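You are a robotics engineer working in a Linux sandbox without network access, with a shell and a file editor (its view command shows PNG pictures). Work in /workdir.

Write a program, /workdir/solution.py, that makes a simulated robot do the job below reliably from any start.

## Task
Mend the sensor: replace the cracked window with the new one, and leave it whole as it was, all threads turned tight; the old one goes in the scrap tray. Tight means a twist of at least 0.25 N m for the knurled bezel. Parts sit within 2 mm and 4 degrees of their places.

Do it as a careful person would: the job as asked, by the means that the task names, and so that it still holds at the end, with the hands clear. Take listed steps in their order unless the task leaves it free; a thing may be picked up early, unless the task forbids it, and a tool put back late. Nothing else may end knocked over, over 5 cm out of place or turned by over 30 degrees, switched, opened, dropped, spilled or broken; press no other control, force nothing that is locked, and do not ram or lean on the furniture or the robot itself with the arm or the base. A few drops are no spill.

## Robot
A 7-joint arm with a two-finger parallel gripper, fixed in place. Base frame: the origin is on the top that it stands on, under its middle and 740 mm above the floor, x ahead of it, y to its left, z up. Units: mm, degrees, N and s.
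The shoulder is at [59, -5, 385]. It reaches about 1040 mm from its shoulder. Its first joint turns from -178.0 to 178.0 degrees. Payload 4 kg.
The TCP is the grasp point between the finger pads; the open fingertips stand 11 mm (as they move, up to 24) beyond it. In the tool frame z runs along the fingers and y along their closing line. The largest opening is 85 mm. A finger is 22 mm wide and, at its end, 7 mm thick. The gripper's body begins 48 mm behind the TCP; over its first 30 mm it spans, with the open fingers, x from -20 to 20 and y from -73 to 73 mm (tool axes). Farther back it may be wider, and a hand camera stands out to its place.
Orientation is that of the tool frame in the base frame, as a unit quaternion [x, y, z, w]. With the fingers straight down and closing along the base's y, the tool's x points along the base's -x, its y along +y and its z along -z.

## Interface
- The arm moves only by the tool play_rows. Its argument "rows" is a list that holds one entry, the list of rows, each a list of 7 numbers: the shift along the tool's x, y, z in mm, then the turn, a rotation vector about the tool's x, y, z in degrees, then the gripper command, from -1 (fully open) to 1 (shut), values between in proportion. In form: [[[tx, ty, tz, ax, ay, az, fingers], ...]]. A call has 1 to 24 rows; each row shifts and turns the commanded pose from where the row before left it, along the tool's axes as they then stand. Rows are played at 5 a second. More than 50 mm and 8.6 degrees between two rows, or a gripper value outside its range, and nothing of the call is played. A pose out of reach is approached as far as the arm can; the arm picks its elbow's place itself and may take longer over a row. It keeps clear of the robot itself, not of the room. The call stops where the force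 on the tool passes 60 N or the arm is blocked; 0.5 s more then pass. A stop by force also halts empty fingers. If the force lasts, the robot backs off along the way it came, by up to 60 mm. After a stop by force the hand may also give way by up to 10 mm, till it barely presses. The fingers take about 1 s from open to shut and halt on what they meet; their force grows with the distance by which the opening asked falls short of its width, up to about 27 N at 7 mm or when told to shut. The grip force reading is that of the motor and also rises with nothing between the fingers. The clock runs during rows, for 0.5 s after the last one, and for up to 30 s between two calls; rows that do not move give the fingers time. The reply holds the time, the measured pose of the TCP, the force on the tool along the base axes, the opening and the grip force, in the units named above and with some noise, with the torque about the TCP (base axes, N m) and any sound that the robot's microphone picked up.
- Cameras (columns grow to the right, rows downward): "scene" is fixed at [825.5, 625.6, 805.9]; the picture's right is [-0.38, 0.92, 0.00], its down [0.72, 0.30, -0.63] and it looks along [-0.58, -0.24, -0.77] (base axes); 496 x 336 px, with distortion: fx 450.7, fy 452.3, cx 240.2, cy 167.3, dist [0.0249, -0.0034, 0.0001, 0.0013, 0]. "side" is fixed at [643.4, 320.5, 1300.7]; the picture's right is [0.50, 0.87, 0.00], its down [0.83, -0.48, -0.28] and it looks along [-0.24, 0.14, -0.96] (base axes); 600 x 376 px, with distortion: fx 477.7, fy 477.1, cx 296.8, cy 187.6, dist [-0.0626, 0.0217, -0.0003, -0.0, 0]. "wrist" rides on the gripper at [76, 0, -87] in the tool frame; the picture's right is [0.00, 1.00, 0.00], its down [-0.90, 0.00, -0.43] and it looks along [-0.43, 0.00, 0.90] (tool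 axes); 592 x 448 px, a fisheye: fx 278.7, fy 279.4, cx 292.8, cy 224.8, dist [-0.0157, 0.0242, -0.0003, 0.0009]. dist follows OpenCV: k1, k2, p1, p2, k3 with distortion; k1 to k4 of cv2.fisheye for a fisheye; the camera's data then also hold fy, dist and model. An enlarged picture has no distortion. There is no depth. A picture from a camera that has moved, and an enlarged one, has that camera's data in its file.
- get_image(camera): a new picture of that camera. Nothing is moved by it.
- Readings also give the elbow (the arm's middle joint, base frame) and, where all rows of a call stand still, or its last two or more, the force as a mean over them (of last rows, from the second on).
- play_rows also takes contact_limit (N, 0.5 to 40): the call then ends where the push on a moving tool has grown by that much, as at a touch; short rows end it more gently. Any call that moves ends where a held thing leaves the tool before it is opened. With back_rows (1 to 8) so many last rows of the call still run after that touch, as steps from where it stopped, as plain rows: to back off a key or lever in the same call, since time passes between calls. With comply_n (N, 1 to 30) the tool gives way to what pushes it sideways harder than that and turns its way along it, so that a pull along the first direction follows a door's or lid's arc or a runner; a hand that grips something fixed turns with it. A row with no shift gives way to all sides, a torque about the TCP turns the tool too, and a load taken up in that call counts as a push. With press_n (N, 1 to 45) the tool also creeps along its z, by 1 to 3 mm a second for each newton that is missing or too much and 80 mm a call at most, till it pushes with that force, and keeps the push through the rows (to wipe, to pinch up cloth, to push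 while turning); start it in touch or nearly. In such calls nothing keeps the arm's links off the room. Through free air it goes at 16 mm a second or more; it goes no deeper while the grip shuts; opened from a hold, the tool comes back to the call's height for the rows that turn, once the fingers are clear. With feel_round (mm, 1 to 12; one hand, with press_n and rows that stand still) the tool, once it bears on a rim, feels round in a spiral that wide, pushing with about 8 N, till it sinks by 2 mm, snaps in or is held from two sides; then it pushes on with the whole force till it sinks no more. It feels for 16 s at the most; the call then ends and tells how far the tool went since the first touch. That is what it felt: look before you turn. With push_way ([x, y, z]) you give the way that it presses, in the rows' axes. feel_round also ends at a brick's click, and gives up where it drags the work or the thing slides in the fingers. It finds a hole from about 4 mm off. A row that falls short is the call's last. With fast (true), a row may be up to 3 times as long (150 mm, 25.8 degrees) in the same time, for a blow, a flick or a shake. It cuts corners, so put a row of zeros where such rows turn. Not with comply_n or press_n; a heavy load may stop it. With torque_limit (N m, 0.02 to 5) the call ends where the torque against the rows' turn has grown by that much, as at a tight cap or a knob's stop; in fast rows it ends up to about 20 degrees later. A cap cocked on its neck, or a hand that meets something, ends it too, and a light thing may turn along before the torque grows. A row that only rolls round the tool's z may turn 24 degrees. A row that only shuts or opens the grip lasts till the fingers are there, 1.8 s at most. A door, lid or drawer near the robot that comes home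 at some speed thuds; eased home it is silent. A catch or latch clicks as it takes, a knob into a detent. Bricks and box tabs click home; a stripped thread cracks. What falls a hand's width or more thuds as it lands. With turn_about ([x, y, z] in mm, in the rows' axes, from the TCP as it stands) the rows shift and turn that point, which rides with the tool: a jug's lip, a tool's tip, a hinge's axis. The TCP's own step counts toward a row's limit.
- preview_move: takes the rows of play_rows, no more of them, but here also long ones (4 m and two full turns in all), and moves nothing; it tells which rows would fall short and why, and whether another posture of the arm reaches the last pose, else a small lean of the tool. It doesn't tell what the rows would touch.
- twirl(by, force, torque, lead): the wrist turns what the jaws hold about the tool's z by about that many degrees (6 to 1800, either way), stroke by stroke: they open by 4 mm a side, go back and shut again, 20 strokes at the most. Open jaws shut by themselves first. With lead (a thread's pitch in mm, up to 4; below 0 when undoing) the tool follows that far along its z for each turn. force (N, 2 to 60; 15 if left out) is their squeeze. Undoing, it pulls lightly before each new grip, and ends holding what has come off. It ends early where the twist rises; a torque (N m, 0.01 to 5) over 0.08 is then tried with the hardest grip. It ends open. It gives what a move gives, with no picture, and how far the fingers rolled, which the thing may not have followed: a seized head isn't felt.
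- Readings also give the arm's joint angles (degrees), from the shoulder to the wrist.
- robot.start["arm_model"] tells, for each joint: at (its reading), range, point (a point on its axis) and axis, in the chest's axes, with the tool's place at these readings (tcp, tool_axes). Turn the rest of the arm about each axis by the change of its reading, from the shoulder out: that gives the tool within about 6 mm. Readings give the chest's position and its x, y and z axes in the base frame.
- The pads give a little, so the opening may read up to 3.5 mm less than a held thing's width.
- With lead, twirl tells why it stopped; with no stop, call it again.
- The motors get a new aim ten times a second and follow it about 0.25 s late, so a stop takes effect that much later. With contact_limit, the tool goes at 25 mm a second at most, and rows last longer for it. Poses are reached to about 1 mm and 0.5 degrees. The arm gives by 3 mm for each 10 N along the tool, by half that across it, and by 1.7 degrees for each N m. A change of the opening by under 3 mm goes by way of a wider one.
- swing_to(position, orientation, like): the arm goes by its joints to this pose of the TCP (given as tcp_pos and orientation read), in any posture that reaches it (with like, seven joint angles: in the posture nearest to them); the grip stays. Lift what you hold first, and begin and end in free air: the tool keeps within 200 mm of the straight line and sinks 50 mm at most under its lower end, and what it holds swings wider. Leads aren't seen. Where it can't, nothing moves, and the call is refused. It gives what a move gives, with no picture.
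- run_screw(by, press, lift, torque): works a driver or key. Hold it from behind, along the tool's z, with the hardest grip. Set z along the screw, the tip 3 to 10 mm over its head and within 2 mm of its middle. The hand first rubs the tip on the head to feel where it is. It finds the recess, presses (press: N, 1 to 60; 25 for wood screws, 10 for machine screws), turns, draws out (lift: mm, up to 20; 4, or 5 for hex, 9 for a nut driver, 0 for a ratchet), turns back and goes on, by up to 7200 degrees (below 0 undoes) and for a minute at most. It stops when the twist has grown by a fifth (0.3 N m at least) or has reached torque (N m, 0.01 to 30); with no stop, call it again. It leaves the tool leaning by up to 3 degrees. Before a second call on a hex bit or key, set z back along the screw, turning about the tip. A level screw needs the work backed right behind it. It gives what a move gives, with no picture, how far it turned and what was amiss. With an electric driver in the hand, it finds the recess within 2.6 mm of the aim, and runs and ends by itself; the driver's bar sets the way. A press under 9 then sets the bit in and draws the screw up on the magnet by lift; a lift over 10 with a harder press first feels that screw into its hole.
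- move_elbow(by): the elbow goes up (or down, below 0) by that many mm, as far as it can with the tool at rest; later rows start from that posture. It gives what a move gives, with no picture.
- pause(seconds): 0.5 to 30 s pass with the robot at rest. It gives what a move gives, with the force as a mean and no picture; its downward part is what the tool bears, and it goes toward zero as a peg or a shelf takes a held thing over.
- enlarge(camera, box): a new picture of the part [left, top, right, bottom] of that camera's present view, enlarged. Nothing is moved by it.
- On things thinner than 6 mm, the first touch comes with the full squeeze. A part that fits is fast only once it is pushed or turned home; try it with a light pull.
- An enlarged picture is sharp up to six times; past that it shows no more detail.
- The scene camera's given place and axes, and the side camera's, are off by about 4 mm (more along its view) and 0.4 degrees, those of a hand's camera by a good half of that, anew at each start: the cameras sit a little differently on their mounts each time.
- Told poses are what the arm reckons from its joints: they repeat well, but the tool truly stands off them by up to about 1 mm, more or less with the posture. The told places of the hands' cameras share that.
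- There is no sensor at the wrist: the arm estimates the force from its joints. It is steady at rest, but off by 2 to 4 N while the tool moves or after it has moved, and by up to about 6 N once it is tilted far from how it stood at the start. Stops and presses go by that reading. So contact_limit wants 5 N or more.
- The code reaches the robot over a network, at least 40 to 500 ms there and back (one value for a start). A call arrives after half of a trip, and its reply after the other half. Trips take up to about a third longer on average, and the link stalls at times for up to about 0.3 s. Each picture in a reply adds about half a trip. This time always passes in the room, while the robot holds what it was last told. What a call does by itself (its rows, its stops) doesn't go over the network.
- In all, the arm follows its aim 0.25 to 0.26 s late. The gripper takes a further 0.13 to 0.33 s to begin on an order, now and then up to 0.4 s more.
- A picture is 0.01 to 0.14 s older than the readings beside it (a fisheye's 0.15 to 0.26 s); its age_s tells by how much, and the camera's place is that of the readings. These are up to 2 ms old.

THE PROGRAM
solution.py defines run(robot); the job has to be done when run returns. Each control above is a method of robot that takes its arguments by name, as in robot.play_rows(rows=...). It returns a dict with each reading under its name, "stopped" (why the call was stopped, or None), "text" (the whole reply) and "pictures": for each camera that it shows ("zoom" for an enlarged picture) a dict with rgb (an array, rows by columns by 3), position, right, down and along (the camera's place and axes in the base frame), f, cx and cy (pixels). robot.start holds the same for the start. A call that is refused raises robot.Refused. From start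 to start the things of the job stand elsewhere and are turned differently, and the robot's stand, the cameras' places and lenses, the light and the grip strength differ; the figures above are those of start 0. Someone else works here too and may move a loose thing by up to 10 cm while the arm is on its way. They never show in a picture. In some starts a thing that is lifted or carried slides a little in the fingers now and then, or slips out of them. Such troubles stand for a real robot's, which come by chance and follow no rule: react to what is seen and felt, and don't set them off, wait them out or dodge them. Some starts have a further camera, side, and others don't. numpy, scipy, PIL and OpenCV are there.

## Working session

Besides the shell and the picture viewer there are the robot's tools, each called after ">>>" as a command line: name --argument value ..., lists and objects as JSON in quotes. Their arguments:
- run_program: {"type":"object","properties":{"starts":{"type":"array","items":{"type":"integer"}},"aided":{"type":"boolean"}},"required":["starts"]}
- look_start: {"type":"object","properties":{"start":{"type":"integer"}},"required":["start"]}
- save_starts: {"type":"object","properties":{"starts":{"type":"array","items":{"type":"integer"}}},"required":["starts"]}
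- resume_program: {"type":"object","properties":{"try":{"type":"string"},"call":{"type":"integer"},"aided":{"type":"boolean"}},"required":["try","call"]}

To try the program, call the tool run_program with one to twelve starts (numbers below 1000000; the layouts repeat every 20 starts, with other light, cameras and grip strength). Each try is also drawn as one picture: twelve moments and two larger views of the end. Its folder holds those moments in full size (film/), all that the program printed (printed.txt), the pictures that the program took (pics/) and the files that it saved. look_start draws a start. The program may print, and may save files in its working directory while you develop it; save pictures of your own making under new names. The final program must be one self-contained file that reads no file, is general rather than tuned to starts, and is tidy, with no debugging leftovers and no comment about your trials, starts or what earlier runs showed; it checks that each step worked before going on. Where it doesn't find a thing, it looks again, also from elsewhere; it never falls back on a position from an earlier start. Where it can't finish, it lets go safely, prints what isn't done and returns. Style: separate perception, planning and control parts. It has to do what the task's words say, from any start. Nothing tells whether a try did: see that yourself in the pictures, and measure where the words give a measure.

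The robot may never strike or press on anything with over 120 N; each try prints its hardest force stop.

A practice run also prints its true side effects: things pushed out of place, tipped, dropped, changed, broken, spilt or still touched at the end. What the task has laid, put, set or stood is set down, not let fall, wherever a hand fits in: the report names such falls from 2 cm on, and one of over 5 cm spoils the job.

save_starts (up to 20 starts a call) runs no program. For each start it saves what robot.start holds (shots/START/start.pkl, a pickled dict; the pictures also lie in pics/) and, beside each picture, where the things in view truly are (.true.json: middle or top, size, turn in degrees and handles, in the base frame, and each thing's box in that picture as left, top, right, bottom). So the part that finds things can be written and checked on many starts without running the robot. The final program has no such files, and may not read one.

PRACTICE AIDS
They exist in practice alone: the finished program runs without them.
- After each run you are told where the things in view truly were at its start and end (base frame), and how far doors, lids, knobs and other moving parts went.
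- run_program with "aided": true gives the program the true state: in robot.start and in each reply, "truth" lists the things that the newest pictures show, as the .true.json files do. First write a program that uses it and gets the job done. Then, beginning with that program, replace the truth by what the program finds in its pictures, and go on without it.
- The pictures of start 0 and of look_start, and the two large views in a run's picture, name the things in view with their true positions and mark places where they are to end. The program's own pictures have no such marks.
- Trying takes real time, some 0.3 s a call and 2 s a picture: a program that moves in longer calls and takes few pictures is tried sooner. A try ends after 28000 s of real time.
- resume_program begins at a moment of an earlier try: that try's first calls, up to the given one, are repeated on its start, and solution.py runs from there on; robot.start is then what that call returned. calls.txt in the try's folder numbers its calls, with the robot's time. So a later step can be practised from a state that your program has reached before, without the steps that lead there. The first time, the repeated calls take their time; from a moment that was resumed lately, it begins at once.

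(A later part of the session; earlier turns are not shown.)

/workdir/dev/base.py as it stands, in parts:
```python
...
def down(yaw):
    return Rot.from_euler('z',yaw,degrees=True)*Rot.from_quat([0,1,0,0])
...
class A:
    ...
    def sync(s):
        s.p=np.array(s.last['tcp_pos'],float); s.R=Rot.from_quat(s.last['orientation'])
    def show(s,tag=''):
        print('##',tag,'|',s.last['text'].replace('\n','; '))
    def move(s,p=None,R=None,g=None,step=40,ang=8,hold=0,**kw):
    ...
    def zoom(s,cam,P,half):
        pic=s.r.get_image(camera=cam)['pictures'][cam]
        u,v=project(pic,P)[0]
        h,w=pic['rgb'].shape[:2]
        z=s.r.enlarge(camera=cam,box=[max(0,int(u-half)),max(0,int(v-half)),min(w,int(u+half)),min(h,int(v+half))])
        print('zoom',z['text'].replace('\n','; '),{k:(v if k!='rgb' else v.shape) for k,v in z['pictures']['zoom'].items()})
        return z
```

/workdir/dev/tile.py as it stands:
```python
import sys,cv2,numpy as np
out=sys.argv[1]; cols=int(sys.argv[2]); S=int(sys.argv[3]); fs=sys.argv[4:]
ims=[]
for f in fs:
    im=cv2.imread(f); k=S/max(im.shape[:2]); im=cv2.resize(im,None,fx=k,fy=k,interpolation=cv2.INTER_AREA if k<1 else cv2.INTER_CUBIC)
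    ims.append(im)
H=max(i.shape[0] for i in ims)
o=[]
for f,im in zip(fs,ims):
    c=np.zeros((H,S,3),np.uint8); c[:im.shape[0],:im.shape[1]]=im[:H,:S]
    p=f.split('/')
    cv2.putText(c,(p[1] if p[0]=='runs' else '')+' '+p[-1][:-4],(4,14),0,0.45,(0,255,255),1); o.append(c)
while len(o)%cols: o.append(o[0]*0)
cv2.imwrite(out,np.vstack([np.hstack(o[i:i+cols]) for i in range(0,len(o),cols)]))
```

>>> run_program --starts '[2]' --aided true

```text
start 2: the program ran to its end; ended at 168 s after 32 calls; force stops 0; side effects: none; picture: runs/003_start2/film.png
truly, at the start (base frame, mm): new window middle [353.0, 199.0, 8.0], turned 13.0 degrees; seal ring middle [500.0, 140.0, 88.0], turned 0.0 degrees; knurled bezel middle [500.0, 140.0, 83.0], turned 0.0 degrees; cracked window middle [500.0, 140.0, 80.0], turned 0.0 degrees; scrap tray inside top [743.0, 155.0, 4.0], turned 4.0 degrees; scrap tray middle [743.0, 155.0, 14.0], turned 4.0 degrees; service leaflet middle [499.0, 378.0, 133.0], turned 12.0 degrees
truly, at the end (base frame, mm): new window middle [353.0, 199.0, 8.0], turned 13.0 degrees; seal ring middle [500.0, 140.0, 88.0], turned 0.0 degrees; knurled bezel middle [500.0, 140.0, 88.0], turned 0.0 degrees; cracked window middle [500.0, 140.0, 80.0], turned 0.0 degrees; scrap tray inside top [743.0, 155.0, 4.0], turned 4.0 degrees; service leaflet middle [499.0, 378.0, 133.0], turned 12.0 degrees; scrap tray middle [743.0, 155.0, 14.0], turned 4.0 degrees
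top_z': [82.0, 94.0]}
      {'name': 'knurled bezel', 'centre': [500.0, 140.0, 87.0], 'size': [54.0, 54.0, 29.0], 'yaw': 180.0, 'tilt': 0, 'foot_top_z': [72.0, 102.0]}
      {'name': 'cracked window', 'centre': [500.0, 140.0, 80.0], 'size': [34.0, 34.0, 16.0], 'yaw': 0.0, 'tilt': 0, 'foot_top_z': [72.0, 88.0]}
## tw | t: 165.9; tcp_pos: [499.3, 140.5, 101.2]; orientation: [0.705, 0.709, 0.012, 0.019]; ft_force: [-2.0, 0.4, -0.2]; mean force: [-1.85, 0.24, -0.19]; torque: [0.25, -0.23, 0.05]; grip_width: 67.9; gripper_force: 0.0; joint angles: [6.7, 46.5, -17.8, 105.6, 29.1, 30.4, 46.0]; elbow: [362.0, 30.1, 676.1]; chest position: [0.1, -0.1, 384.7]; chest axes: [[1.0, 0.0, 0.0], [0.0, 1.0, 0.0], [0.0, 0.0, 1.0]]; fingers rolled: -180.0; strokes: 3
zoom 5.54 times; it has an f, cx and cy of its own {'position': array([ 207.1, -426.4,  625.9]), 'right': array([ 0.8042, -0.5944,  0.    ]), 'down': array([-0.3306, -0.4472, -0.8311]), 'along': array([ 0.494 ,  0.6684, -0.5561]), 'f': 2495.9, 'cx': 559.0, 'cy': -97.8, 'age_s': 0.088, 'rgb': (331, 496, 3)}
      {'name': 'new window', 'centre': [353.0, 199.0, 8.0], 'size': [34.0, 34.0, 16.0], 'yaw': 13.0, 'tilt': 0, 'foot_top_z': [0.0, 16.0]}
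      {'name': 'seal ring', 'centre': [500.0, 140.0, 88.0], 'size': [42.0, 42.0, 12.0], 'yaw': 0.0, 'tilt': 0, 'foot_top_z': [82.0, 94.0]}
      {'name': 'knurled bezel', 'centre': [500.0, 140.0, 88.0], 'size': [54.0, 54.0, 29.0], 'yaw': 0.0, 'tilt': 0, 'foot_top_z': [73.0, 102.0]}
      {'name': 'cracked window', 'centre': [500.0, 140.0, 80.0], 'size': [34.0, 34.0, 16.0], 'yaw': 0.0, 'tilt': 0, 'foot_top_z': [72.0, 88.0]}
zoom 2.20 times; it has an f, cx and cy of its own {'position': array([494.2, 217. , 187.8]), 'right': array([0.9989, 0.0045, 0.0457]), 'down': array([-0.0161, -0.8982,  0.4394]), 'along': array([ 0.043 , -0.4396, -0.8971]), 'f': 614.3, 'cx': 289.1, 'cy': 130.6, 'age_s': 0.204, 'rgb': (592, 592, 3)}
      {'name': 'new window', 'centre': [353.0, 199.0, 8.0], 'size': [34.0, 34.0, 16.0], 'yaw': 13.0, 'tilt': 0, 'foot_top_z': [0.0, 16.0]}
      {'name': 'seal ring', 'centre': [500.0, 140.0, 88.0], 'size': [42.0, 42.0, 12.0], 'yaw': 0.0, 'tilt': 0, 'foot_top_z': [82.0, 94.0]}
      {'name': 'knurled bezel', 'centre': [500.0, 140.0, 88.0], 'size': [54.0, 54.0, 29.0], 'yaw': 0.0, 'tilt': 0, 'foot_top_z': [73.0, 102.0]}
      {'name': 'cracked window', 'centre': [500.0, 140.0, 80.0], 'size': [34.0, 34.0, 16.0], 'yaw': 0.0, 'tilt': 0, 'foot_top_z': [72.0, 88.0]}
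```

```bash
cd /workdir; cat > dev/pr.sh <<'E'
#!/bin/bash
d=$(ls -d runs/* | tail -1); [ -n "$1" ] && d=$(ls -d runs/$1*)
echo $d; grep -v '^zoom' $d/printed.txt | sed -e 's/chest position.*1.0\]\]//' -e "s/'size': [^]]*\], //" -e "s/joints allow a turn about the tool's z of/allow/" -e 's/elbow: [^]]*\]; //' -e "s/'//g"
E
chmod +x dev/pr.sh; dev/pr.sh | grep -v "new window"; ls $(ls -d runs/* | tail -1)/pics | grep png | tr '\n' ' '
```

```text
runs/003_start2
## m | t: 4.5; tcp_pos: [499.6, 139.9, 180.3]; orientation: [0.708, 0.706, -0.001, -0.002]; ft_force: [-1.3, 0.8, 0.5]; torque: [-0.07, -0.17, 0.06]; grip_width: 85.3; gripper_force: 0.1; joint angles: [-1.1, 40.5, -28.6, 100.3, 25.3, 46.0, 50.1]; allow: [300.0, -160.0]; 
## m | t: 7.0; tcp_pos: [500.3, 139.7, 95.1]; orientation: [0.707, 0.707, -0.001, -0.002]; ft_force: [-1.6, 1.9, 0.0]; torque: [-0.06, -0.04, 0.17]; grip_width: 85.3; gripper_force: 0.0; joint angles: [2.6, 49.2, -22.8, 102.6, 30.6, 34.7, 46.0]; allow: [300.0, -160.0]; 
      {name: seal ring, centre: [500.0, 140.0, 88.0], yaw: 0.0, tilt: 0, foot_top_z: [82.0, 94.0]}
      {name: knurled bezel, centre: [500.0, 140.0, 83.0], yaw: 0.0, tilt: 0, foot_top_z: [69.0, 98.0]}
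      {name: cracked window, centre: [500.0, 140.0, 80.0], yaw: 0.0, tilt: 0, foot_top_z: [72.0, 88.0]}
## shut | t: 10.1; tcp_pos: [500.1, 139.8, 95.6]; orientation: [0.708, 0.706, 0.0, -0.002]; ft_force: [-3.1, 0.0, 0.6]; mean force: [-1.93, 1.39, -0.27]; torque: [0.18, -0.51, 0.32]; grip_width: 53.9; gripper_force: 21.6; joint angles: [2.6, 49.0, -22.7, 102.8, 30.6, 34.4, 45.9]; allow: [300.0, -160.0]; 
      {name: seal ring, centre: [500.0, 140.0, 88.0], yaw: 0.0, tilt: 0, foot_top_z: [82.0, 94.0]}
      {name: knurled bezel, centre: [500.0, 140.0, 83.0], yaw: 0.0, tilt: 0, foot_top_z: [69.0, 98.0]}
      {name: cracked window, centre: [500.0, 140.0, 80.0], yaw: 0.0, tilt: 0, foot_top_z: [72.0, 88.0]}
      {name: seal ring, centre: [500.0, 140.0, 88.0], yaw: 0.0, tilt: 0, foot_top_z: [82.0, 94.0]}
      {name: knurled bezel, centre: [500.0, 140.0, 83.0], yaw: 0.0, tilt: 0, foot_top_z: [69.0, 98.0]}
      {name: cracked window, centre: [500.0, 140.0, 80.0], yaw: 0.0, tilt: 0, foot_top_z: [72.0, 88.0]}
## tw | t: 37.0; tcp_pos: [499.6, 140.3, 95.6]; orientation: [0.708, 0.706, 0.003, 0.008]; ft_force: [-0.9, -1.0, -0.6]; mean force: [-0.3, -1.02, -0.29]; torque: [0.34, 0.11, 0.09]; grip_width: 68.4; gripper_force: 0.1; joint angles: [4.8, 48.1, -20.2, 104.0, 29.9, 32.5, 45.6]; ; fingers rolled: -180.0; strokes: 3
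      {name: seal ring, centre: [500.0, 140.0, 88.0], yaw: 0.0, tilt: 0, foot_top_z: [82.0, 94.0]}
      {name: knurled bezel, centre: [500.0, 140.0, 84.0], yaw: 179.0, tilt: 0, foot_top_z: [69.0, 99.0]}
      {name: cracked window, centre: [500.0, 140.0, 80.0], yaw: 0.0, tilt: 0, foot_top_z: [72.0, 88.0]}
## tw | t: 62.8; tcp_pos: [499.6, 140.3, 96.6]; orientation: [0.706, 0.708, 0.003, 0.005]; ft_force: [-0.6, -0.2, 1.0]; mean force: [-0.32, -0.24, 1.19]; torque: [0.22, 0.02, 0.03]; grip_width: 68.4; gripper_force: 0.1; joint angles: [4.6, 48.1, -20.1, 103.7, 29.0, 32.8, 46.8]; ; fingers rolled: -180.0; strokes: 3
      {name: seal ring, centre: [500.0, 140.0, 88.0], yaw: 0.0, tilt: 0, foot_top_z: [82.0, 94.0]}
      {name: knurled bezel, centre: [500.0, 140.0, 85.0], yaw: 0.0, tilt: 0, foot_top_z: [70.0, 99.0]}
      {name: cracked window, centre: [500.0, 140.0, 80.0], yaw: 0.0, tilt: 0, foot_top_z: [72.0, 88.0]}
## tw | t: 88.4; tcp_pos: [500.1, 139.5, 96.8]; orientation: [0.707, 0.707, 0.007, 0.008]; ft_force: [-1.4, -1.3, 0.4]; mean force: [-1.22, -1.54, 0.71]; torque: [0.42, -0.01, 0.04]; grip_width: 68.4; gripper_force: 0.1; joint angles: [4.9, 47.7, -19.5, 104.3, 29.1, 31.8, 46.7]; ; fingers rolled: -180.0; strokes: 3
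      {name: seal ring, centre: [500.0, 140.0, 88.0], yaw: 0.0, tilt: 0, foot_top_z: [82.0, 94.0]}
      {name: knurled bezel, centre: [500.0, 140.0, 86.0], yaw: 179.0, tilt: 0, foot_top_z: [71.0, 100.0]}
      {name: cracked window, centre: [500.0, 140.0, 80.0], yaw: 0.0, tilt: 0, foot_top_z: [72.0, 88.0]}
## tw | t: 114.4; tcp_pos: [499.7, 140.6, 98.2]; orientation: [0.708, 0.707, 0.007, 0.012]; ft_force: [0.5, 1.1, 0.5]; mean force: [0.72, 1.11, 0.33]; torque: [0.12, 0.15, 0.11]; grip_width: 68.4; gripper_force: 0.1; joint angles: [5.7, 47.4, -19.0, 104.5, 28.9, 31.6, 46.3]; ; fingers rolled: -180.0; strokes: 3
      {name: seal ring, centre: [500.0, 140.0, 88.0], yaw: 0.0, tilt: 0, foot_top_z: [82.0, 94.0]}
      {name: knurled bezel, centre: [500.0, 140.0, 86.0], yaw: -1.0, tilt: 0, foot_top_z: [72.0, 101.0]}
      {name: cracked window, centre: [500.0, 140.0, 80.0], yaw: 0.0, tilt: 0, foot_top_z: [72.0, 88.0]}
## tw | t: 139.8; tcp_pos: [499.7, 139.9, 99.5]; orientation: [0.707, 0.707, 0.01, 0.015]; ft_force: [-0.1, 2.0, 0.3]; mean force: [0.01, 1.93, 0.6]; torque: [-0.07, -0.02, 0.01]; grip_width: 68.7; gripper_force: 0.0; joint angles: [6.0, 46.9, -18.4, 105.1, 28.8, 30.9, 46.4]; ; fingers rolled: -180.0; strokes: 3
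      {name: seal ring, centre: [500.0, 140.0, 88.0], yaw: 0.0, tilt: 0, foot_top_z: [82.0, 94.0]}
      {name: knurled bezel, centre: [500.0, 140.0, 87.0], yaw: 180.0, tilt: 0, foot_top_z: [72.0, 102.0]}
      {name: cracked window, centre: [500.0, 140.0, 80.0], yaw: 0.0, tilt: 0, foot_top_z: [72.0, 88.0]}
## tw | t: 165.9; tcp_pos: [499.3, 140.5, 101.2]; orientation: [0.705, 0.709, 0.012, 0.019]; ft_force: [-2.0, 0.4, -0.2]; mean force: [-1.85, 0.24, -0.19]; torque: [0.25, -0.23, 0.05]; grip_width: 67.9; gripper_force: 0.0; joint angles: [6.7, 46.5, -17.8, 105.6, 29.1, 30.4, 46.0]; ; fingers rolled: -180.0; strokes: 3
      {name: seal ring, centre: [500.0, 140.0, 88.0], yaw: 0.0, tilt: 0, foot_top_z: [82.0, 94.0]}
      {name: knurled bezel, centre: [500.0, 140.0, 88.0], yaw: 0.0, tilt: 0, foot_top_z: [73.0, 102.0]}
      {name: cracked window, centre: [500.0, 140.0, 80.0], yaw: 0.0, tilt: 0, foot_top_z: [72.0, 88.0]}
      {name: seal ring, centre: [500.0, 140.0, 88.0], yaw: 0.0, tilt: 0, foot_top_z: [82.0, 94.0]}
      {name: knurled bezel, centre: [500.0, 140.0, 88.0], yaw: 0.0, tilt: 0, foot_top_z: [73.0, 102.0]}
      {name: cracked window, centre: [500.0, 140.0, 80.0], yaw: 0.0, tilt: 0, foot_top_z: [72.0, 88.0]}
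000_scene.png 000_side.png 000_wrist.png 003_scene.png 004_zoom.png 006_scene.png 007_zoom.png 009_scene.png 010_zoom.png 011_wrist.png 012_zoom.png 015_scene.png 016_zoom.png 019_scene.png 020_zoom.png 023_scene.png 024_zoom.png 027_scene.png 028_zoom.png 031_scene.png 032_zoom.png 035_scene.png 036_zoom.png 037_wrist.png 038_zoom.png 
```

```bash
cd /workdir; P=runs/003_start2/pics; python3 dev/tile.py dev/t.png 3 520 $P/{004,007,010,012,036,038}_zoom.png
```

```text
(no output)
```

View /workdir/dev/t.png

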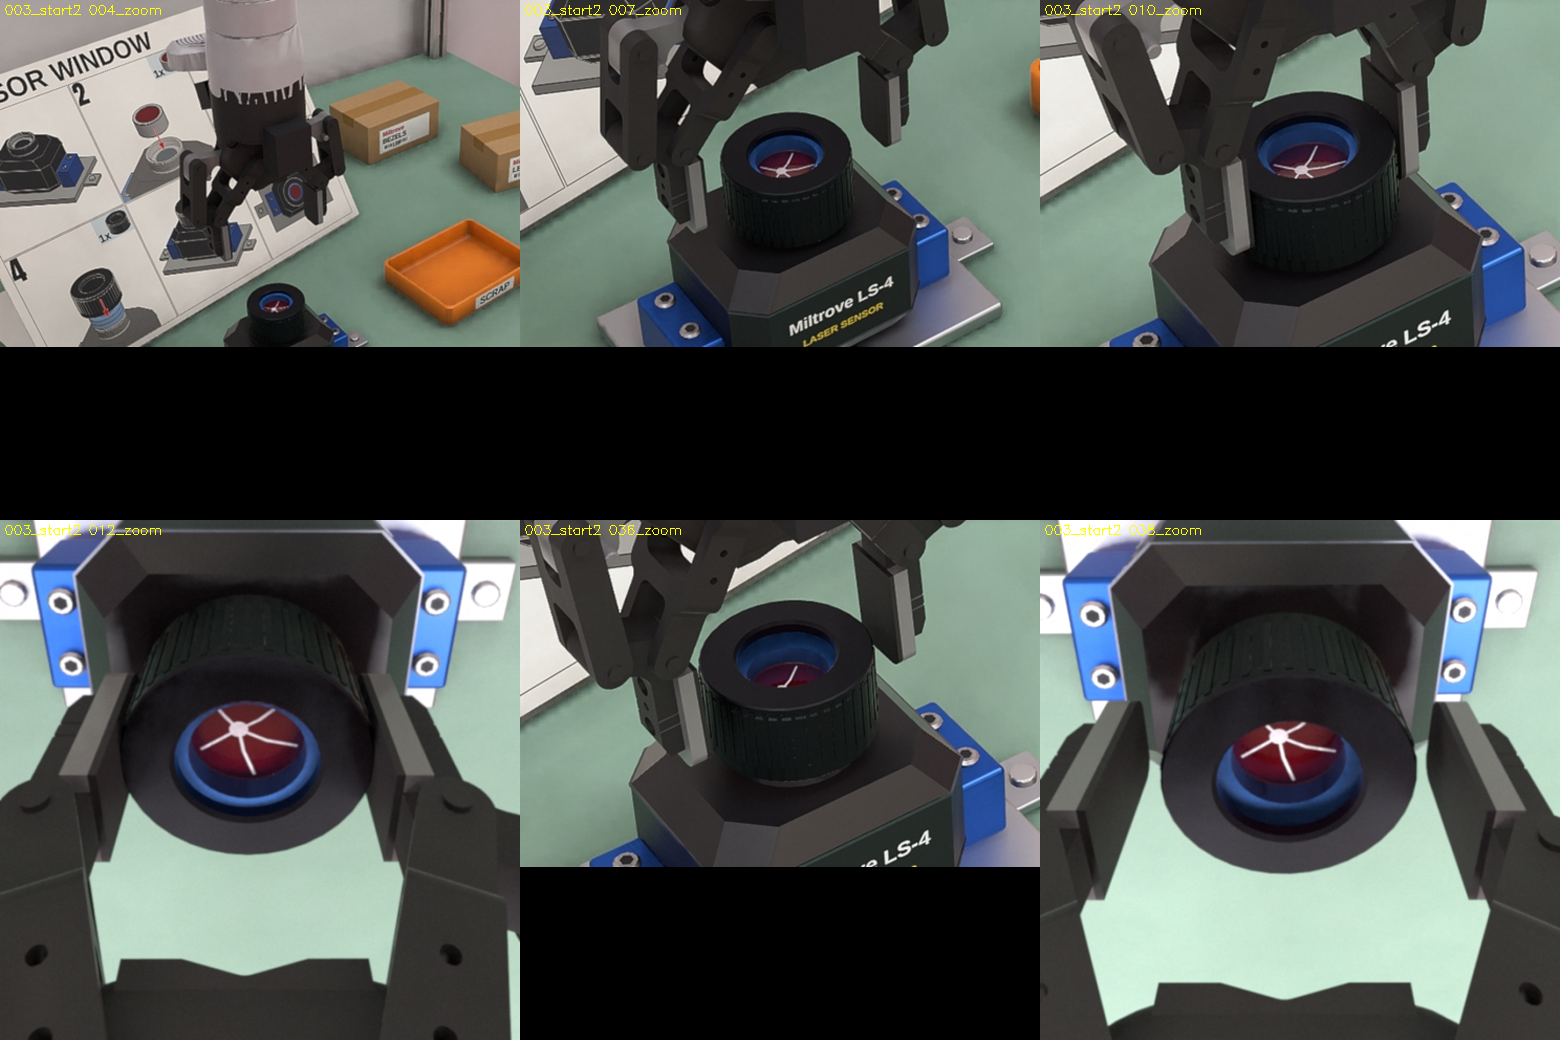

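```bash
cd /workdir; cat >> dev/base.py <<'E'
def T(r,*names):
    for t in r.get('truth',[]):
        if any(n in t['name'] for n in (names or ('new window','seal ring','knurled bezel','cracked window'))): print('     ',t)
E
cat dev/base.py > solution.py; cat >> solution.py <<'E'
def run(robot):
    a=A(robot); a.g=-0.6
    for i in range(10):
        a.sync(); a.move([500,140,a.p[2]],down(-90))
        a.last=robot.twirl(by=-120,force=30,lead=-1.5); a.show('tw')
        T(robot.get_image(camera='wrist'),'knurled')
        if a.last['grip_width']<60: break
    a.sync(); a.g=1
    a.move([500,140,150],down(-90),step=10); a.show('up')
    T(a.zoom('scene',[500,140,100],35))
    a.move([480,0,150]); 
    a.move([480,0,40],step=20); a.show('over')
    a.move([480,0,15],step=2,contact_limit=6); a.show('touch')
    T(a.zoom('wrist',[480,0,20],110))
    a.move(g=-1,hold=2); a.move([480,0,130]); a.move([500,140,130]); 
    T(a.zoom('wrist',[500,140,90],70))
    T(a.zoom('scene',[500,140,90],28))
E
```

```text
(no output)
```

>>> resume_program --try "003_start2" --call 32 --aided true

```text
start 2: the program ran to its end; ended at 407 s after 45 calls; force stops 0; side effects: none; picture: runs/004_start2/film.png
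truly, at the start (base frame, mm): new window middle [353.0, 199.0, 8.0], turned 13.0 degrees; seal ring middle [500.0, 140.0, 88.0], turned 0.0 degrees; knurled bezel middle [500.0, 140.0, 83.0], turned 0.0 degrees; cracked window middle [500.0, 140.0, 80.0], turned 0.0 degrees; scrap tray inside top [743.0, 155.0, 4.0], turned 4.0 degrees; scrap tray middle [743.0, 155.0, 14.0], turned 4.0 degrees; service leaflet middle [499.0, 378.0, 133.0], turned 12.0 degrees
truly, at the end (base frame, mm): new window middle [353.0, 199.0, 8.0], turned 13.0 degrees; seal ring middle [500.0, 140.0, 88.0], turned 0.0 degrees; knurled bezel middle [500.0, 140.0, 88.0], turned 81.0 degrees; cracked window middle [500.0, 140.0, 80.0], turned 0.0 degrees; scrap tray inside top [743.0, 155.0, 4.0], turned 4.0 degrees; service leaflet middle [499.0, 378.0, 133.0], turned 12.0 degrees; scrap tray middle [743.0, 155.0, 14.0], turned 4.0 degrees
.5212, 0.8534, 0.0074]), 'down': array([ 0.7699, -0.4738,  0.4276]), 'along': array([ 0.3684, -0.2172, -0.9039]), 'f': 602.5, 'cx': 292.2, 'cy': 104.5, 'age_s': 0.2, 'rgb': (592, 592, 3)}
      {'name': 'new window', 'centre': [353.0, 199.0, 8.0], 'size': [34.0, 34.0, 16.0], 'yaw': 13.0, 'tilt': 0, 'foot_top_z': [0.0, 16.0]}
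      {'name': 'seal ring', 'centre': [500.0, 140.0, 88.0], 'size': [42.0, 42.0, 12.0], 'yaw': 0.0, 'tilt': 0, 'foot_top_z': [82.0, 94.0]}
      {'name': 'knurled bezel', 'centre': [500.0, 140.0, 88.0], 'size': [54.0, 54.0, 29.0], 'yaw': 81.0, 'tilt': 0, 'foot_top_z': [73.0, 102.0]}
      {'name': 'cracked window', 'centre': [500.0, 140.0, 80.0], 'size': [34.0, 34.0, 16.0], 'yaw': 0.0, 'tilt': 0, 'foot_top_z': [72.0, 88.0]}
zoom 3.96 times; it has an f, cx and cy of its own {'position': array([433.1, 178.6, 217.6]), 'right': array([0.5209, 0.8536, 0.0077]), 'down': array([ 0.7698, -0.4736,  0.428 ]), 'along': array([ 0.3691, -0.217 , -0.9037]), 'f': 1103.2, 'cx': 290.5, 'cy': 177.8, 'age_s': 0.216, 'rgb': (592, 592, 3)}
      {'name': 'new window', 'centre': [353.0, 199.0, 8.0], 'size': [34.0, 34.0, 16.0], 'yaw': 13.0, 'tilt': 0, 'foot_top_z': [0.0, 16.0]}
      {'name': 'seal ring', 'centre': [500.0, 140.0, 88.0], 'size': [42.0, 42.0, 12.0], 'yaw': 0.0, 'tilt': 0, 'foot_top_z': [82.0, 94.0]}
      {'name': 'knurled bezel', 'centre': [500.0, 140.0, 88.0], 'size': [54.0, 54.0, 29.0], 'yaw': 81.0, 'tilt': 0, 'foot_top_z': [73.0, 102.0]}
      {'name': 'cracked window', 'centre': [500.0, 140.0, 80.0], 'size': [34.0, 34.0, 16.0], 'yaw': 0.0, 'tilt': 0, 'foot_top_z': [72.0, 88.0]}
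zoom 5.93 times; it has an f, cx and cy of its own {'position': array([ 207.1, -426.4,  625.9]), 'right': array([ 0.8042, -0.5944,  0.    ]), 'down': array([-0.3306, -0.4472, -0.8311]), 'along': array([ 0.494 ,  0.6684, -0.5561]), 'f': 2672.0, 'cx': 581.0, 'cy': -140.2, 'age_s': 0.117, 'rgb': (331, 496, 3)}
      {'name': 'new window', 'centre': [353.0, 199.0, 8.0], 'size': [34.0, 34.0, 16.0], 'yaw': 13.0, 'tilt': 0, 'foot_top_z': [0.0, 16.0]}
      {'name': 'seal ring', 'centre': [500.0, 140.0, 88.0], 'size': [42.0, 42.0, 12.0], 'yaw': 0.0, 'tilt': 0, 'foot_top_z': [82.0, 94.0]}
      {'name': 'knurled bezel', 'centre': [500.0, 140.0, 88.0], 'size': [54.0, 54.0, 29.0], 'yaw': 81.0, 'tilt': 0, 'foot_top_z': [73.0, 102.0]}
      {'name': 'cracked window', 'centre': [500.0, 140.0, 80.0], 'size': [34.0, 34.0, 16.0], 'yaw': 0.0, 'tilt': 0, 'foot_top_z': [72.0, 88.0]}
```

```bash
cd /workdir; dev/pr.sh | grep -v "new window" | sed 's/joint angles: [^]]*\]; //'; ls $(ls -d runs/* | tail -1)/pics | grep png | tr '\n' ' '
```

```text
runs/004_start2
## tw | t: 180.3; tcp_pos: [499.7, 140.1, 101.1]; orientation: [-0.257, 0.966, 0.0, 0.001]; ft_force: [-1.0, 0.7, -0.1]; mean force: [-1.04, 0.51, 0.09]; torque: [0.2, -0.03, 0.13]; grip_width: 68.4; gripper_force: 0.1; ; fingers rolled: -120.0; strokes: 2
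      {name: knurled bezel, centre: [500.0, 140.0, 88.0], yaw: 120.0, tilt: 0, foot_top_z: [73.0, 102.0]}
## tw | t: 203.4; tcp_pos: [498.9, 139.5, 102.5]; orientation: [-0.244, 0.97, 0.002, 0.0]; ft_force: [0.4, -0.2, 0.7]; mean force: [0.31, -0.1, 0.79]; torque: [0.14, 0.1, -0.12]; grip_width: 67.3; gripper_force: 0.1; ; fingers rolled: -120.0; strokes: 3
      {name: knurled bezel, centre: [500.0, 140.0, 88.0], yaw: 123.0, tilt: 0, foot_top_z: [73.0, 102.0]}
## tw | t: 226.1; tcp_pos: [502.2, 141.2, 103.6]; orientation: [-0.245, 0.969, 0.0, -0.001]; ft_force: [-1.6, -0.2, -0.3]; mean force: [-1.66, -0.16, -0.17]; torque: [0.16, -0.15, 0.18]; grip_width: 67.3; gripper_force: 0.1; ; fingers rolled: -120.0; strokes: 3
      {name: knurled bezel, centre: [500.0, 140.0, 88.0], yaw: 123.0, tilt: 0, foot_top_z: [73.0, 102.0]}
## tw | t: 249.3; tcp_pos: [500.8, 140.4, 105.0]; orientation: [-0.245, 0.969, 0.0, 0.002]; ft_force: [-1.1, -0.3, 1.0]; mean force: [-1.15, -0.49, 0.9]; torque: [0.16, 0.09, 0.1]; grip_width: 67.3; gripper_force: 0.2; ; fingers rolled: -120.0; strokes: 3
      {name: knurled bezel, centre: [500.0, 140.0, 88.0], yaw: 123.0, tilt: 0, foot_top_z: [73.0, 102.0]}
## tw | t: 272.1; tcp_pos: [500.9, 140.6, 106.4]; orientation: [-0.247, 0.969, 0.001, 0.001]; ft_force: [-1.2, 1.4, 0.3]; mean force: [-1.34, 1.18, 0.39]; torque: [-0.1, -0.09, -0.02]; grip_width: 67.3; gripper_force: 0.0; ; fingers rolled: -120.0; strokes: 3
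      {name: knurled bezel, centre: [500.0, 140.0, 88.0], yaw: 123.0, tilt: 0, foot_top_z: [73.0, 102.0]}
## tw | t: 294.6; tcp_pos: [502.1, 141.1, 107.7]; orientation: [-0.248, 0.969, 0.003, 0.004]; ft_force: [-1.7, 0.5, 0.8]; mean force: [-1.74, 0.53, 0.62]; torque: [0.15, -0.27, -0.08]; grip_width: 67.3; gripper_force: 0.1; ; fingers rolled: -120.0; strokes: 3
      {name: knurled bezel, centre: [500.0, 140.0, 88.0], yaw: 123.0, tilt: 0, foot_top_z: [73.0, 102.0]}
## tw | t: 317.3; tcp_pos: [500.9, 140.5, 108.8]; orientation: [-0.244, 0.97, 0.0, -0.001]; ft_force: [-0.6, 0.8, 0.1]; mean force: [-0.21, 0.72, 0.03]; torque: [0.09, -0.02, 0.07]; grip_width: 67.3; gripper_force: 0.0; ; fingers rolled: -120.0; strokes: 3
      {name: knurled bezel, centre: [500.0, 140.0, 88.0], yaw: 123.0, tilt: 0, foot_top_z: [73.0, 102.0]}
## tw | t: 341.5; tcp_pos: [498.1, 139.9, 109.5]; orientation: [0.006, 1.0, 0.0, 0.001]; ft_force: [0.7, 0.3, -0.3]; mean force: [0.63, 0.43, -0.27]; torque: [0.3, 0.15, -0.02]; grip_width: 67.9; gripper_force: 0.0; ; fingers rolled: -120.0; strokes: 3
      {name: knurled bezel, centre: [500.0, 140.0, 88.0], yaw: 123.0, tilt: 0, foot_top_z: [73.0, 102.0]}
## tw | t: 365.5; tcp_pos: [499.4, 139.9, 111.4]; orientation: [0.003, 1.0, 0.001, 0.0]; ft_force: [0.3, 0.3, -0.1]; mean force: [0.39, 0.33, -0.13]; torque: [0.18, 0.21, 0.13]; grip_width: 67.9; gripper_force: 0.1; ; fingers rolled: -120.0; strokes: 3
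      {name: knurled bezel, centre: [500.0, 140.0, 88.0], yaw: 123.0, tilt: 0, foot_top_z: [73.0, 102.0]}
## tw | t: 387.6; tcp_pos: [501.7, 140.9, 113.4]; orientation: [-0.245, 0.969, 0.002, -0.003]; ft_force: [0.0, 0.4, 0.8]; mean force: [-0.19, 0.49, 0.8]; torque: [-0.08, 0.15, -0.01]; grip_width: 67.3; gripper_force: 0.0; ; fingers rolled: -120.0; strokes: 3
      {name: knurled bezel, centre: [500.0, 140.0, 88.0], yaw: 123.0, tilt: 0, foot_top_z: [73.0, 102.0]}
## up | t: 390.6; tcp_pos: [500.6, 141.3, 132.6]; orientation: [0.271, 0.963, 0.005, 0.0]; ft_force: [-0.4, -0.1, -1.0]; torque: [0.1, -0.06, 0.08]; grip_width: 0.0; gripper_force: 1.4; allow: [360.0, -100.0]; ; stopped in row 9: the held thing left the tool; the commanded pose is now the measured one
      {name: seal ring, centre: [500.0, 140.0, 88.0], yaw: 0.0, tilt: 0, foot_top_z: [82.0, 94.0]}
      {name: knurled bezel, centre: [500.0, 140.0, 88.0], yaw: 81.0, tilt: 0, foot_top_z: [73.0, 102.0]}
      {name: cracked window, centre: [500.0, 140.0, 80.0], yaw: 0.0, tilt: 0, foot_top_z: [72.0, 88.0]}
## over | t: 395.3; tcp_pos: [479.5, -0.7, 40.9]; orientation: [0.27, 0.963, 0.003, -0.002]; ft_force: [1.0, 1.5, 0.1]; torque: [0.18, 0.16, 0.14]; grip_width: 0.0; gripper_force: 17.4; allow: [360.0, -90.0]; 
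## touch | t: 398.3; tcp_pos: [480.6, -0.5, 23.9]; orientation: [0.27, 0.963, 0.003, -0.001]; ft_force: [-1.2, -0.7, 1.0]; torque: [0.34, -0.1, 0.16]; grip_width: 0.0; gripper_force: 17.5; allow: [360.0, -90.0]; ; stopped in row 11: the force on the tool changed by as much as was asked; the commanded pose now lies on the rows line, as far along as the tool got
      {name: seal ring, centre: [500.0, 140.0, 88.0], yaw: 0.0, tilt: 0, foot_top_z: [82.0, 94.0]}
      {name: knurled bezel, centre: [500.0, 140.0, 88.0], yaw: 81.0, tilt: 0, foot_top_z: [73.0, 102.0]}
      {name: cracked window, centre: [500.0, 140.0, 80.0], yaw: 0.0, tilt: 0, foot_top_z: [72.0, 88.0]}
      {name: seal ring, centre: [500.0, 140.0, 88.0], yaw: 0.0, tilt: 0, foot_top_z: [82.0, 94.0]}
      {name: knurled bezel, centre: [500.0, 140.0, 88.0], yaw: 81.0, tilt: 0, foot_top_z: [73.0, 102.0]}
      {name: cracked window, centre: [500.0, 140.0, 80.0], yaw: 0.0, tilt: 0, foot_top_z: [72.0, 88.0]}
      {name: seal ring, centre: [500.0, 140.0, 88.0], yaw: 0.0, tilt: 0, foot_top_z: [82.0, 94.0]}
      {name: knurled bezel, centre: [500.0, 140.0, 88.0], yaw: 81.0, tilt: 0, foot_top_z: [73.0, 102.0]}
      {name: cracked window, centre: [500.0, 140.0, 80.0], yaw: 0.0, tilt: 0, foot_top_z: [72.0, 88.0]}
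041_zoom.png 045_wrist.png 049_wrist.png 053_wrist.png 057_wrist.png 061_wrist.png 065_wrist.png 069_wrist.png 073_wrist.png 077_wrist.png 081_wrist.png 083_scene.png 084_zoom.png 088_wrist.png 089_zoom.png 093_wrist.png 094_zoom.png 095_scene.png 096_zoom.png 
```

```bash
cd /workdir; P=runs/004_start2/pics; python3 dev/tile.py dev/t.png 3 520 $P/{045,049,053,081}_wrist.png $P/{084,096}_zoom.png; cat runs/004_start2/calls.txt | sed -n 30,50p; grep '## tw' runs/004_start2/printed.txt | head -3
```

```text
30 166.6 s enlarge
31 167.0 s get_image
32 167.4 s enlarge
33 168.5 s play_rows
34 180.3 s twirl
35 180.6 s get_image
36 184.5 s play_rows
37 203.4 s twirl
38 203.7 s get_image
39 207.6 s play_rows
40 226.1 s twirl
41 226.4 s get_image
42 230.5 s play_rows
43 249.3 s twirl
44 249.6 s get_image
45 253.5 s play_rows
46 272.1 s twirl
47 272.4 s get_image
48 276.3 s play_rows
49 294.6 s twirl
50 294.9 s get_image
## tw | t: 180.3; tcp_pos: [499.7, 140.1, 101.1]; orientation: [-0.257, 0.966, 0.0, 0.001]; ft_force: [-1.0, 0.7, -0.1]; mean force: [-1.04, 0.51, 0.09]; torque: [0.2, -0.03, 0.13]; grip_width: 68.4; gripper_force: 0.1; joint angles: [-11.6, 57.3, -48.1, 102.4, 57.1, 48.2, 144.5]; elbow: [403.0, -78.1, 615.9]; chest position: [0.1, -0.1, 384.7]; chest axes: [[1.0, 0.0, 0.0], [0.0, 1.0, 0.0], [0.0, 0.0, 1.0]]; fingers rolled: -120.0; strokes: 2
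## tw | t: 203.4; tcp_pos: [498.9, 139.5, 102.5]; orientation: [-0.244, 0.97, 0.002, 0.0]; ft_force: [0.4, -0.2, 0.7]; mean force: [0.31, -0.1, 0.79]; torque: [0.14, 0.1, -0.12]; grip_width: 67.3; gripper_force: 0.1; joint angles: [-11.8, 57.0, -47.9, 102.7, 56.7, 47.9, 143.4]; elbow: [401.9, -79.0, 618.0]; chest position: [0.1, -0.1, 384.7]; chest axes: [[1.0, 0.0, 0.0], [0.0, 1.0, 0.0], [0.0, 0.0, 1.0]]; fingers rolled: -120.0; strokes: 3
## tw | t: 226.1; tcp_pos: [502.2, 141.2, 103.6]; orientation: [-0.245, 0.969, 0.0, -0.001]; ft_force: [-1.6, -0.2, -0.3]; mean force: [-1.66, -0.16, -0.17]; torque: [0.16, -0.15, 0.18]; grip_width: 67.3; gripper_force: 0.1; joint angles: [-11.3, 57.2, -48.0, 101.7, 56.3, 48.7, 143.9]; elbow: [403.2, -76.0, 617.3]; chest position: [0.1, -0.1, 384.7]; chest axes: [[1.0, 0.0, 0.0], [0.0, 1.0, 0.0], [0.0, 0.0, 1.0]]; fingers rolled: -120.0; strokes: 3
```

View /workdir/dev/t.png

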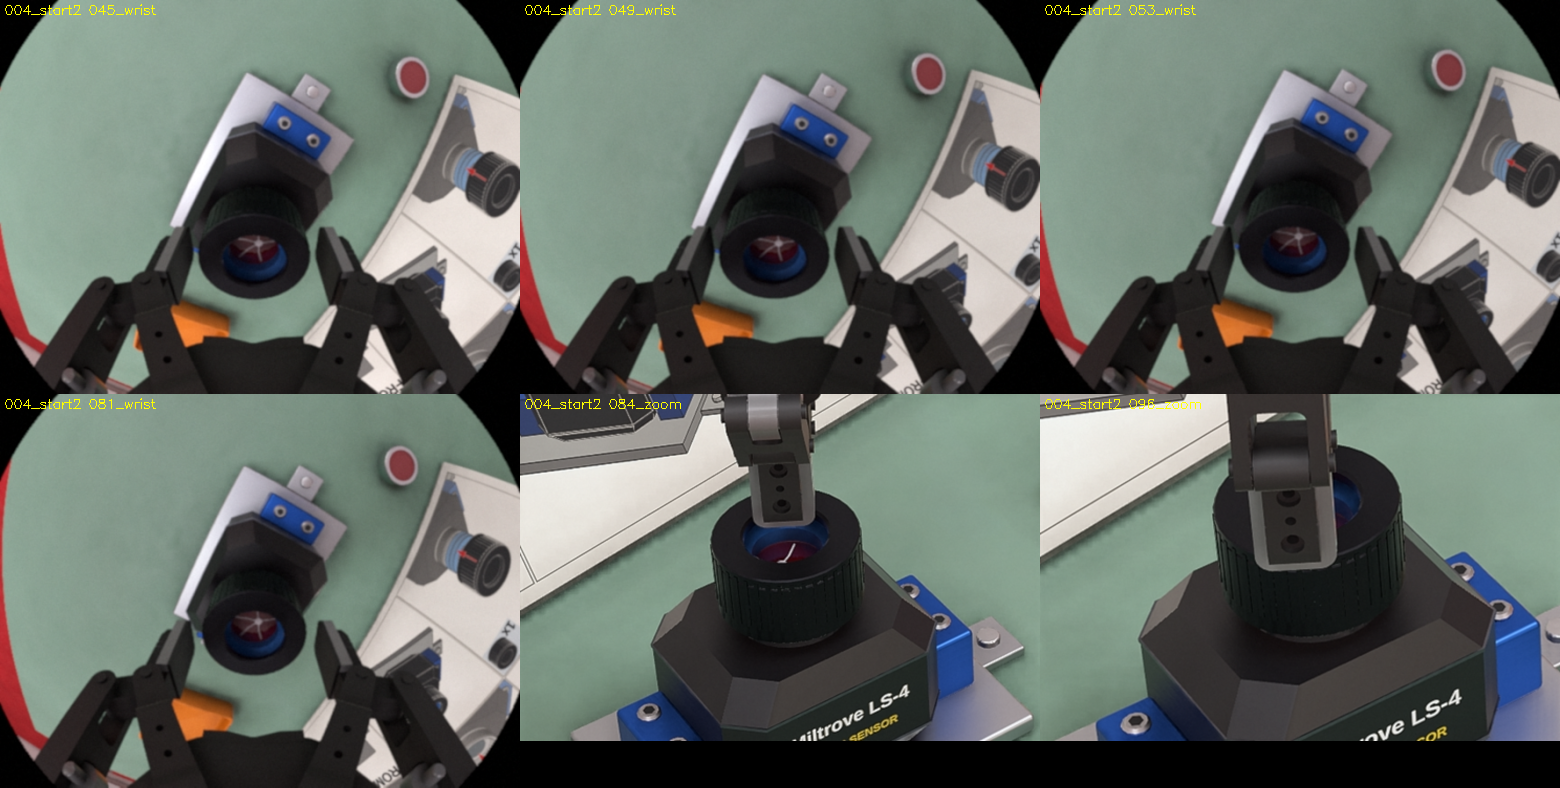

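```bash
cd /workdir; cat >> dev/base.py <<'E'
def S(a,tag,*names):
    r=a.last
    R=Rot.from_quat(r['orientation']); x=R.apply([-1,0,0]); z=R.apply([0,0,1])
    ex=[l for l in r['text'].split('\n') if not any(l.startswith(k) for k in ('t:','tcp_pos','orient','ft_f','mean f','torque','grip','joint','elbow','chest'))]
    tr=[(t['name'][:4],t['centre'],t['foot_top_z'],t['yaw'],t['tilt']) for t in r.get('truth',[]) if any(n in t['name'] for n in names)]
    print(tag,'t',r['t'],'p',r['tcp_pos'],'yaw %.1f tilt %.1f'%(np.degrees(np.arctan2(x[1],x[0])),np.degrees(np.arccos(-z[2]))),'F',r.get('mean force',r['ft_force']),'T',r['torque'],'w',r['grip_width'],r['gripper_force'],'j7',r['joint angles'][6],ex,tr)
E
cat dev/base.py > solution.py; cat >> solution.py <<'E'
def run(robot):
    a=A(robot); a.g=-0.6
    a.move([500,140,99],down(-200)); S(a,'back','knur')
    a.move(g=1,hold=2); S(a,'shut','knur')
    y=-200
    for i in range(10):
        y+=20
        a.move(a.p+[0,0,1.5*20/360],down(y),ang=10,hold=2,torque_limit=0.8); S(a,'turn','knur')
        if i in (1,4,6,9):
            p=a.p.copy()
            a.move(p+[0,0,2],hold=3); S(a,' pull','knur')
            a.move(p+[0,0,4],hold=3); S(a,' pull','knur')
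            a.move(p,hold=3); S(a,' rel','knur')
E
```

```text
(no output)
```

>>> resume_program --try "003_start2" --call 32 --aided true

```text
start 2: the program ran to its end; ended at 210 s after 24 calls; force stops 0; side effects: window bezel is still touched; picture: runs/005_start2/film.png
truly, at the start (base frame, mm): new window middle [353.0, 199.0, 8.0], turned 13.0 degrees; seal ring middle [500.0, 140.0, 88.0], turned 0.0 degrees; knurled bezel middle [500.0, 140.0, 83.0], turned 0.0 degrees; cracked window middle [500.0, 140.0, 80.0], turned 0.0 degrees; scrap tray inside top [743.0, 155.0, 4.0], turned 4.0 degrees; scrap tray middle [743.0, 155.0, 14.0], turned 4.0 degrees; service leaflet middle [499.0, 378.0, 133.0], turned 12.0 degrees
truly, at the end (base frame, mm): new window middle [353.0, 199.0, 8.0], turned 13.0 degrees; seal ring middle [500.0, 140.0, 88.0], turned 0.0 degrees; knurled bezel middle [500.0, 140.0, 88.0], turned -160.0 degrees; cracked window middle [500.0, 140.0, 80.0], turned 0.0 degrees; scrap tray inside top [743.0, 155.0, 4.0], turned 4.0 degrees; service leaflet middle [499.0, 378.0, 133.0], turned 12.0 degrees; scrap tray middle [743.0, 155.0, 14.0], turned 4.0 degrees
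-100.0 tilt 0.5 F [-0.06, -1.8, 0.9] T [0.09, 0.01, -0.04] w 53.9 21.7 j7 40.9 [] [('knur', [500.0, 140.0, 88.0], [73.0, 103.0], 100.0, 0)]
 pull t 189.7 p [499.4, 139.9, 101.7] yaw -100.0 tilt 0.4 F [-0.37, -1.99, 0.26] T [-0.04, -0.11, -0.17] w 53.9 21.4 j7 41.0 [] [('knur', [500.0, 140.0, 91.0], [76.0, 105.0], 100.0, 0)]
 rel t 191.3 p [499.6, 139.8, 98.7] yaw -100.0 tilt 0.3 F [-1.06, -0.03, 2.28] T [-0.07, -0.11, 0.17] w 53.9 21.1 j7 41.0 [] [('knur', [500.0, 140.0, 88.0], [73.0, 103.0], 101.0, 0)]
turn t 193.0 p [499.7, 139.8, 98.7] yaw -80.1 tilt 0.3 F [0.42, -1.39, 0.17] T [0.11, -0.05, 0.0] w 53.9 21.9 j7 55.3 [] [('knur', [500.0, 140.0, 88.0], [73.0, 103.0], 120.0, 0)]
turn t 194.8 p [499.9, 139.9, 98.8] yaw -59.7 tilt 0.5 F [1.42, -2.91, -0.18] T [0.4, -0.06, 0.08] w 53.9 21.4 j7 70.3 [] [('knur', [500.0, 140.0, 88.0], [73.0, 103.0], 141.0, 0)]
 pull t 196.3 p [499.7, 139.7, 99.4] yaw -59.7 tilt 0.5 F [1.62, -2.76, -1.41] T [0.37, -0.09, -0.01] w 53.9 22.0 j7 70.3 [] [('knur', [500.0, 140.0, 88.0], [74.0, 103.0], 141.0, 0)]
 pull t 198.0 p [499.4, 139.9, 101.8] yaw -59.8 tilt 0.5 F [1.72, -1.03, -2.22] T [0.16, 0.13, -0.17] w 53.9 21.7 j7 70.5 [] [('knur', [499.0, 140.0, 91.0], [76.0, 106.0], 141.0, 0)]
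 rel t 199.6 p [499.7, 139.9, 98.9] yaw -59.8 tilt 0.5 F [1.56, -1.12, 0.88] T [0.12, 0.13, 0.02] w 53.9 22.1 j7 70.3 [] [('knur', [500.0, 140.0, 88.0], [73.0, 103.0], 141.0, 0)]
turn t 201.2 p [499.8, 140.0, 99.0] yaw -40.1 tilt 0.6 F [2.05, -0.57, 0.03] T [0.0, 0.17, -0.01] w 53.9 21.8 j7 85.5 [] [('knur', [500.0, 140.0, 88.0], [73.0, 103.0], 161.0, 0)]
turn t 202.7 p [500.1, 140.3, 99.0] yaw -20.1 tilt 0.4 F [1.36, -1.21, 1.67] T [-0.06, -0.08, -0.03] w 53.9 21.4 j7 101.6 [] [('knur', [500.0, 140.0, 88.0], [73.0, 103.0], -179.0, 0)]
turn t 204.5 p [499.9, 140.3, 99.0] yaw 0.0 tilt 0.5 F [2.47, -2.19, -0.14] T [0.32, -0.04, 0.23] w 53.9 22.0 j7 118.0 [] [('knur', [500.0, 140.0, 88.0], [73.0, 103.0], -159.0, 0)]
 pull t 206.1 p [499.9, 140.3, 99.4] yaw -0.1 tilt 0.5 F [2.63, -2.29, -1.52] T [0.36, -0.1, 0.2] w 53.9 21.6 j7 118.1 [] [('knur', [500.0, 140.0, 88.0], [73.0, 103.0], -159.0, 0)]
 pull t 207.7 p [499.6, 140.5, 101.7] yaw 0.0 tilt 0.4 F [0.76, -0.25, -1.27] T [0.21, 0.05, -0.15] w 53.9 21.5 j7 118.4 [] [('knur', [499.0, 140.0, 91.0], [76.0, 106.0], -159.0, 0)]
 rel t 209.3 p [499.8, 140.3, 98.7] yaw -0.1 tilt 0.5 F [0.0, 0.9, 0.63] T [-0.04, -0.08, 0.09] w 53.9 21.8 j7 118.1 [] [('knur', [500.0, 140.0, 88.0], [73.0, 103.0], -160.0, 0)]
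```

```bash
cd /workdir; dev/pr.sh | head -14
```

```text
runs/005_start2
back t 171.1 p [499.6, 140.7, 98.6] yaw 160.1 tilt 0.2 F [-1.8, 0.1, -0.6] T [0.22, -0.23, 0.04] w 67.6 0.1 j7 -28.4 [] [(knur, [500.0, 140.0, 88.0], [73.0, 102.0], 0.0, 0)]
shut t 173.1 p [499.2, 140.1, 98.7] yaw 160.0 tilt 0.1 F [-2.09, 0.05, -0.42] T [0.17, -0.26, -0.08] w 53.9 21.6 j7 -28.4 [] [(knur, [500.0, 140.0, 88.0], [73.0, 102.0], 0.0, 0)]
turn t 174.9 p [499.3, 140.2, 98.7] yaw 180.0 tilt 0.2 F [-0.28, 0.66, -0.44] T [-0.05, 0.29, 0.09] w 53.9 22.0 j7 -14.6 [] [(knur, [500.0, 140.0, 88.0], [73.0, 103.0], 20.0, 0)]
turn t 176.7 p [499.5, 139.9, 98.7] yaw -160.1 tilt 0.1 F [-0.93, 0.09, 1.41] T [0.08, 0.09, 0.04] w 53.9 21.4 j7 -0.9 [] [(knur, [500.0, 140.0, 88.0], [73.0, 102.0], 40.0, 0)]
 pull t 178.3 p [499.3, 140.2, 99.8] yaw -160.2 tilt 0.3 F [-0.57, 0.11, -2.08] T [-0.02, 0.06, -0.06] w 53.9 21.4 j7 -1.2 [] [(knur, [500.0, 140.0, 89.0], [74.0, 103.0], 40.0, 0)]
 pull t 179.9 p [499.4, 140.2, 102.2] yaw -160.2 tilt 0.2 F [-1.25, 1.31, -2.35] T [-0.07, -0.1, -0.12] w 53.9 21.1 j7 -1.1 [] [(knur, [500.0, 141.0, 91.0], [76.0, 106.0], 40.0, 0)]
 rel t 181.5 p [499.3, 139.9, 98.6] yaw -160.2 tilt 0.3 F [-1.56, -0.84, 0.46] T [0.15, -0.06, -0.04] w 53.9 21.4 j7 -1.0 [] [(knur, [500.0, 140.0, 88.0], [73.0, 103.0], 40.0, 0)]
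turn t 183.2 p [499.3, 139.8, 98.6] yaw -140.4 tilt 0.3 F [-0.16, -2.23, 1.51] T [0.58, 0.2, 0.05] w 53.9 22.1 j7 12.7 [] [(knur, [500.0, 140.0, 88.0], [73.0, 103.0], 60.0, 0)]
turn t 185.0 p [499.5, 139.7, 98.6] yaw -120.0 tilt 0.3 F [-0.6, -0.28, 2.21] T [-0.2, 0.01, 0.01] w 53.9 22.0 j7 26.8 [] [(knur, [500.0, 140.0, 88.0], [73.0, 103.0], 80.0, 0)]
turn t 186.6 p [499.4, 139.6, 98.6] yaw -100.0 tilt 0.4 F [-0.02, -0.78, 2.07] T [0.08, 0.06, -0.05] w 53.9 21.3 j7 40.9 [] [(knur, [500.0, 140.0, 88.0], [73.0, 103.0], 101.0, 0)]
 pull t 188.1 p [499.5, 139.6, 99.0] yaw -100.0 tilt 0.5 F [-0.06, -1.8, 0.9] T [0.09, 0.01, -0.04] w 53.9 21.7 j7 40.9 [] [(knur, [500.0, 140.0, 88.0], [73.0, 103.0], 100.0, 0)]
 pull t 189.7 p [499.4, 139.9, 101.7] yaw -100.0 tilt 0.4 F [-0.37, -1.99, 0.26] T [-0.04, -0.11, -0.17] w 53.9 21.4 j7 41.0 [] [(knur, [500.0, 140.0, 91.0], [76.0, 105.0], 100.0, 0)]
 rel t 191.3 p [499.6, 139.8, 98.7] yaw -100.0 tilt 0.3 F [-1.06, -0.03, 2.28] T [-0.07, -0.11, 0.17] w 53.9 21.1 j7 41.0 [] [(knur, [500.0, 140.0, 88.0], [73.0, 103.0], 101.0, 0)]
```

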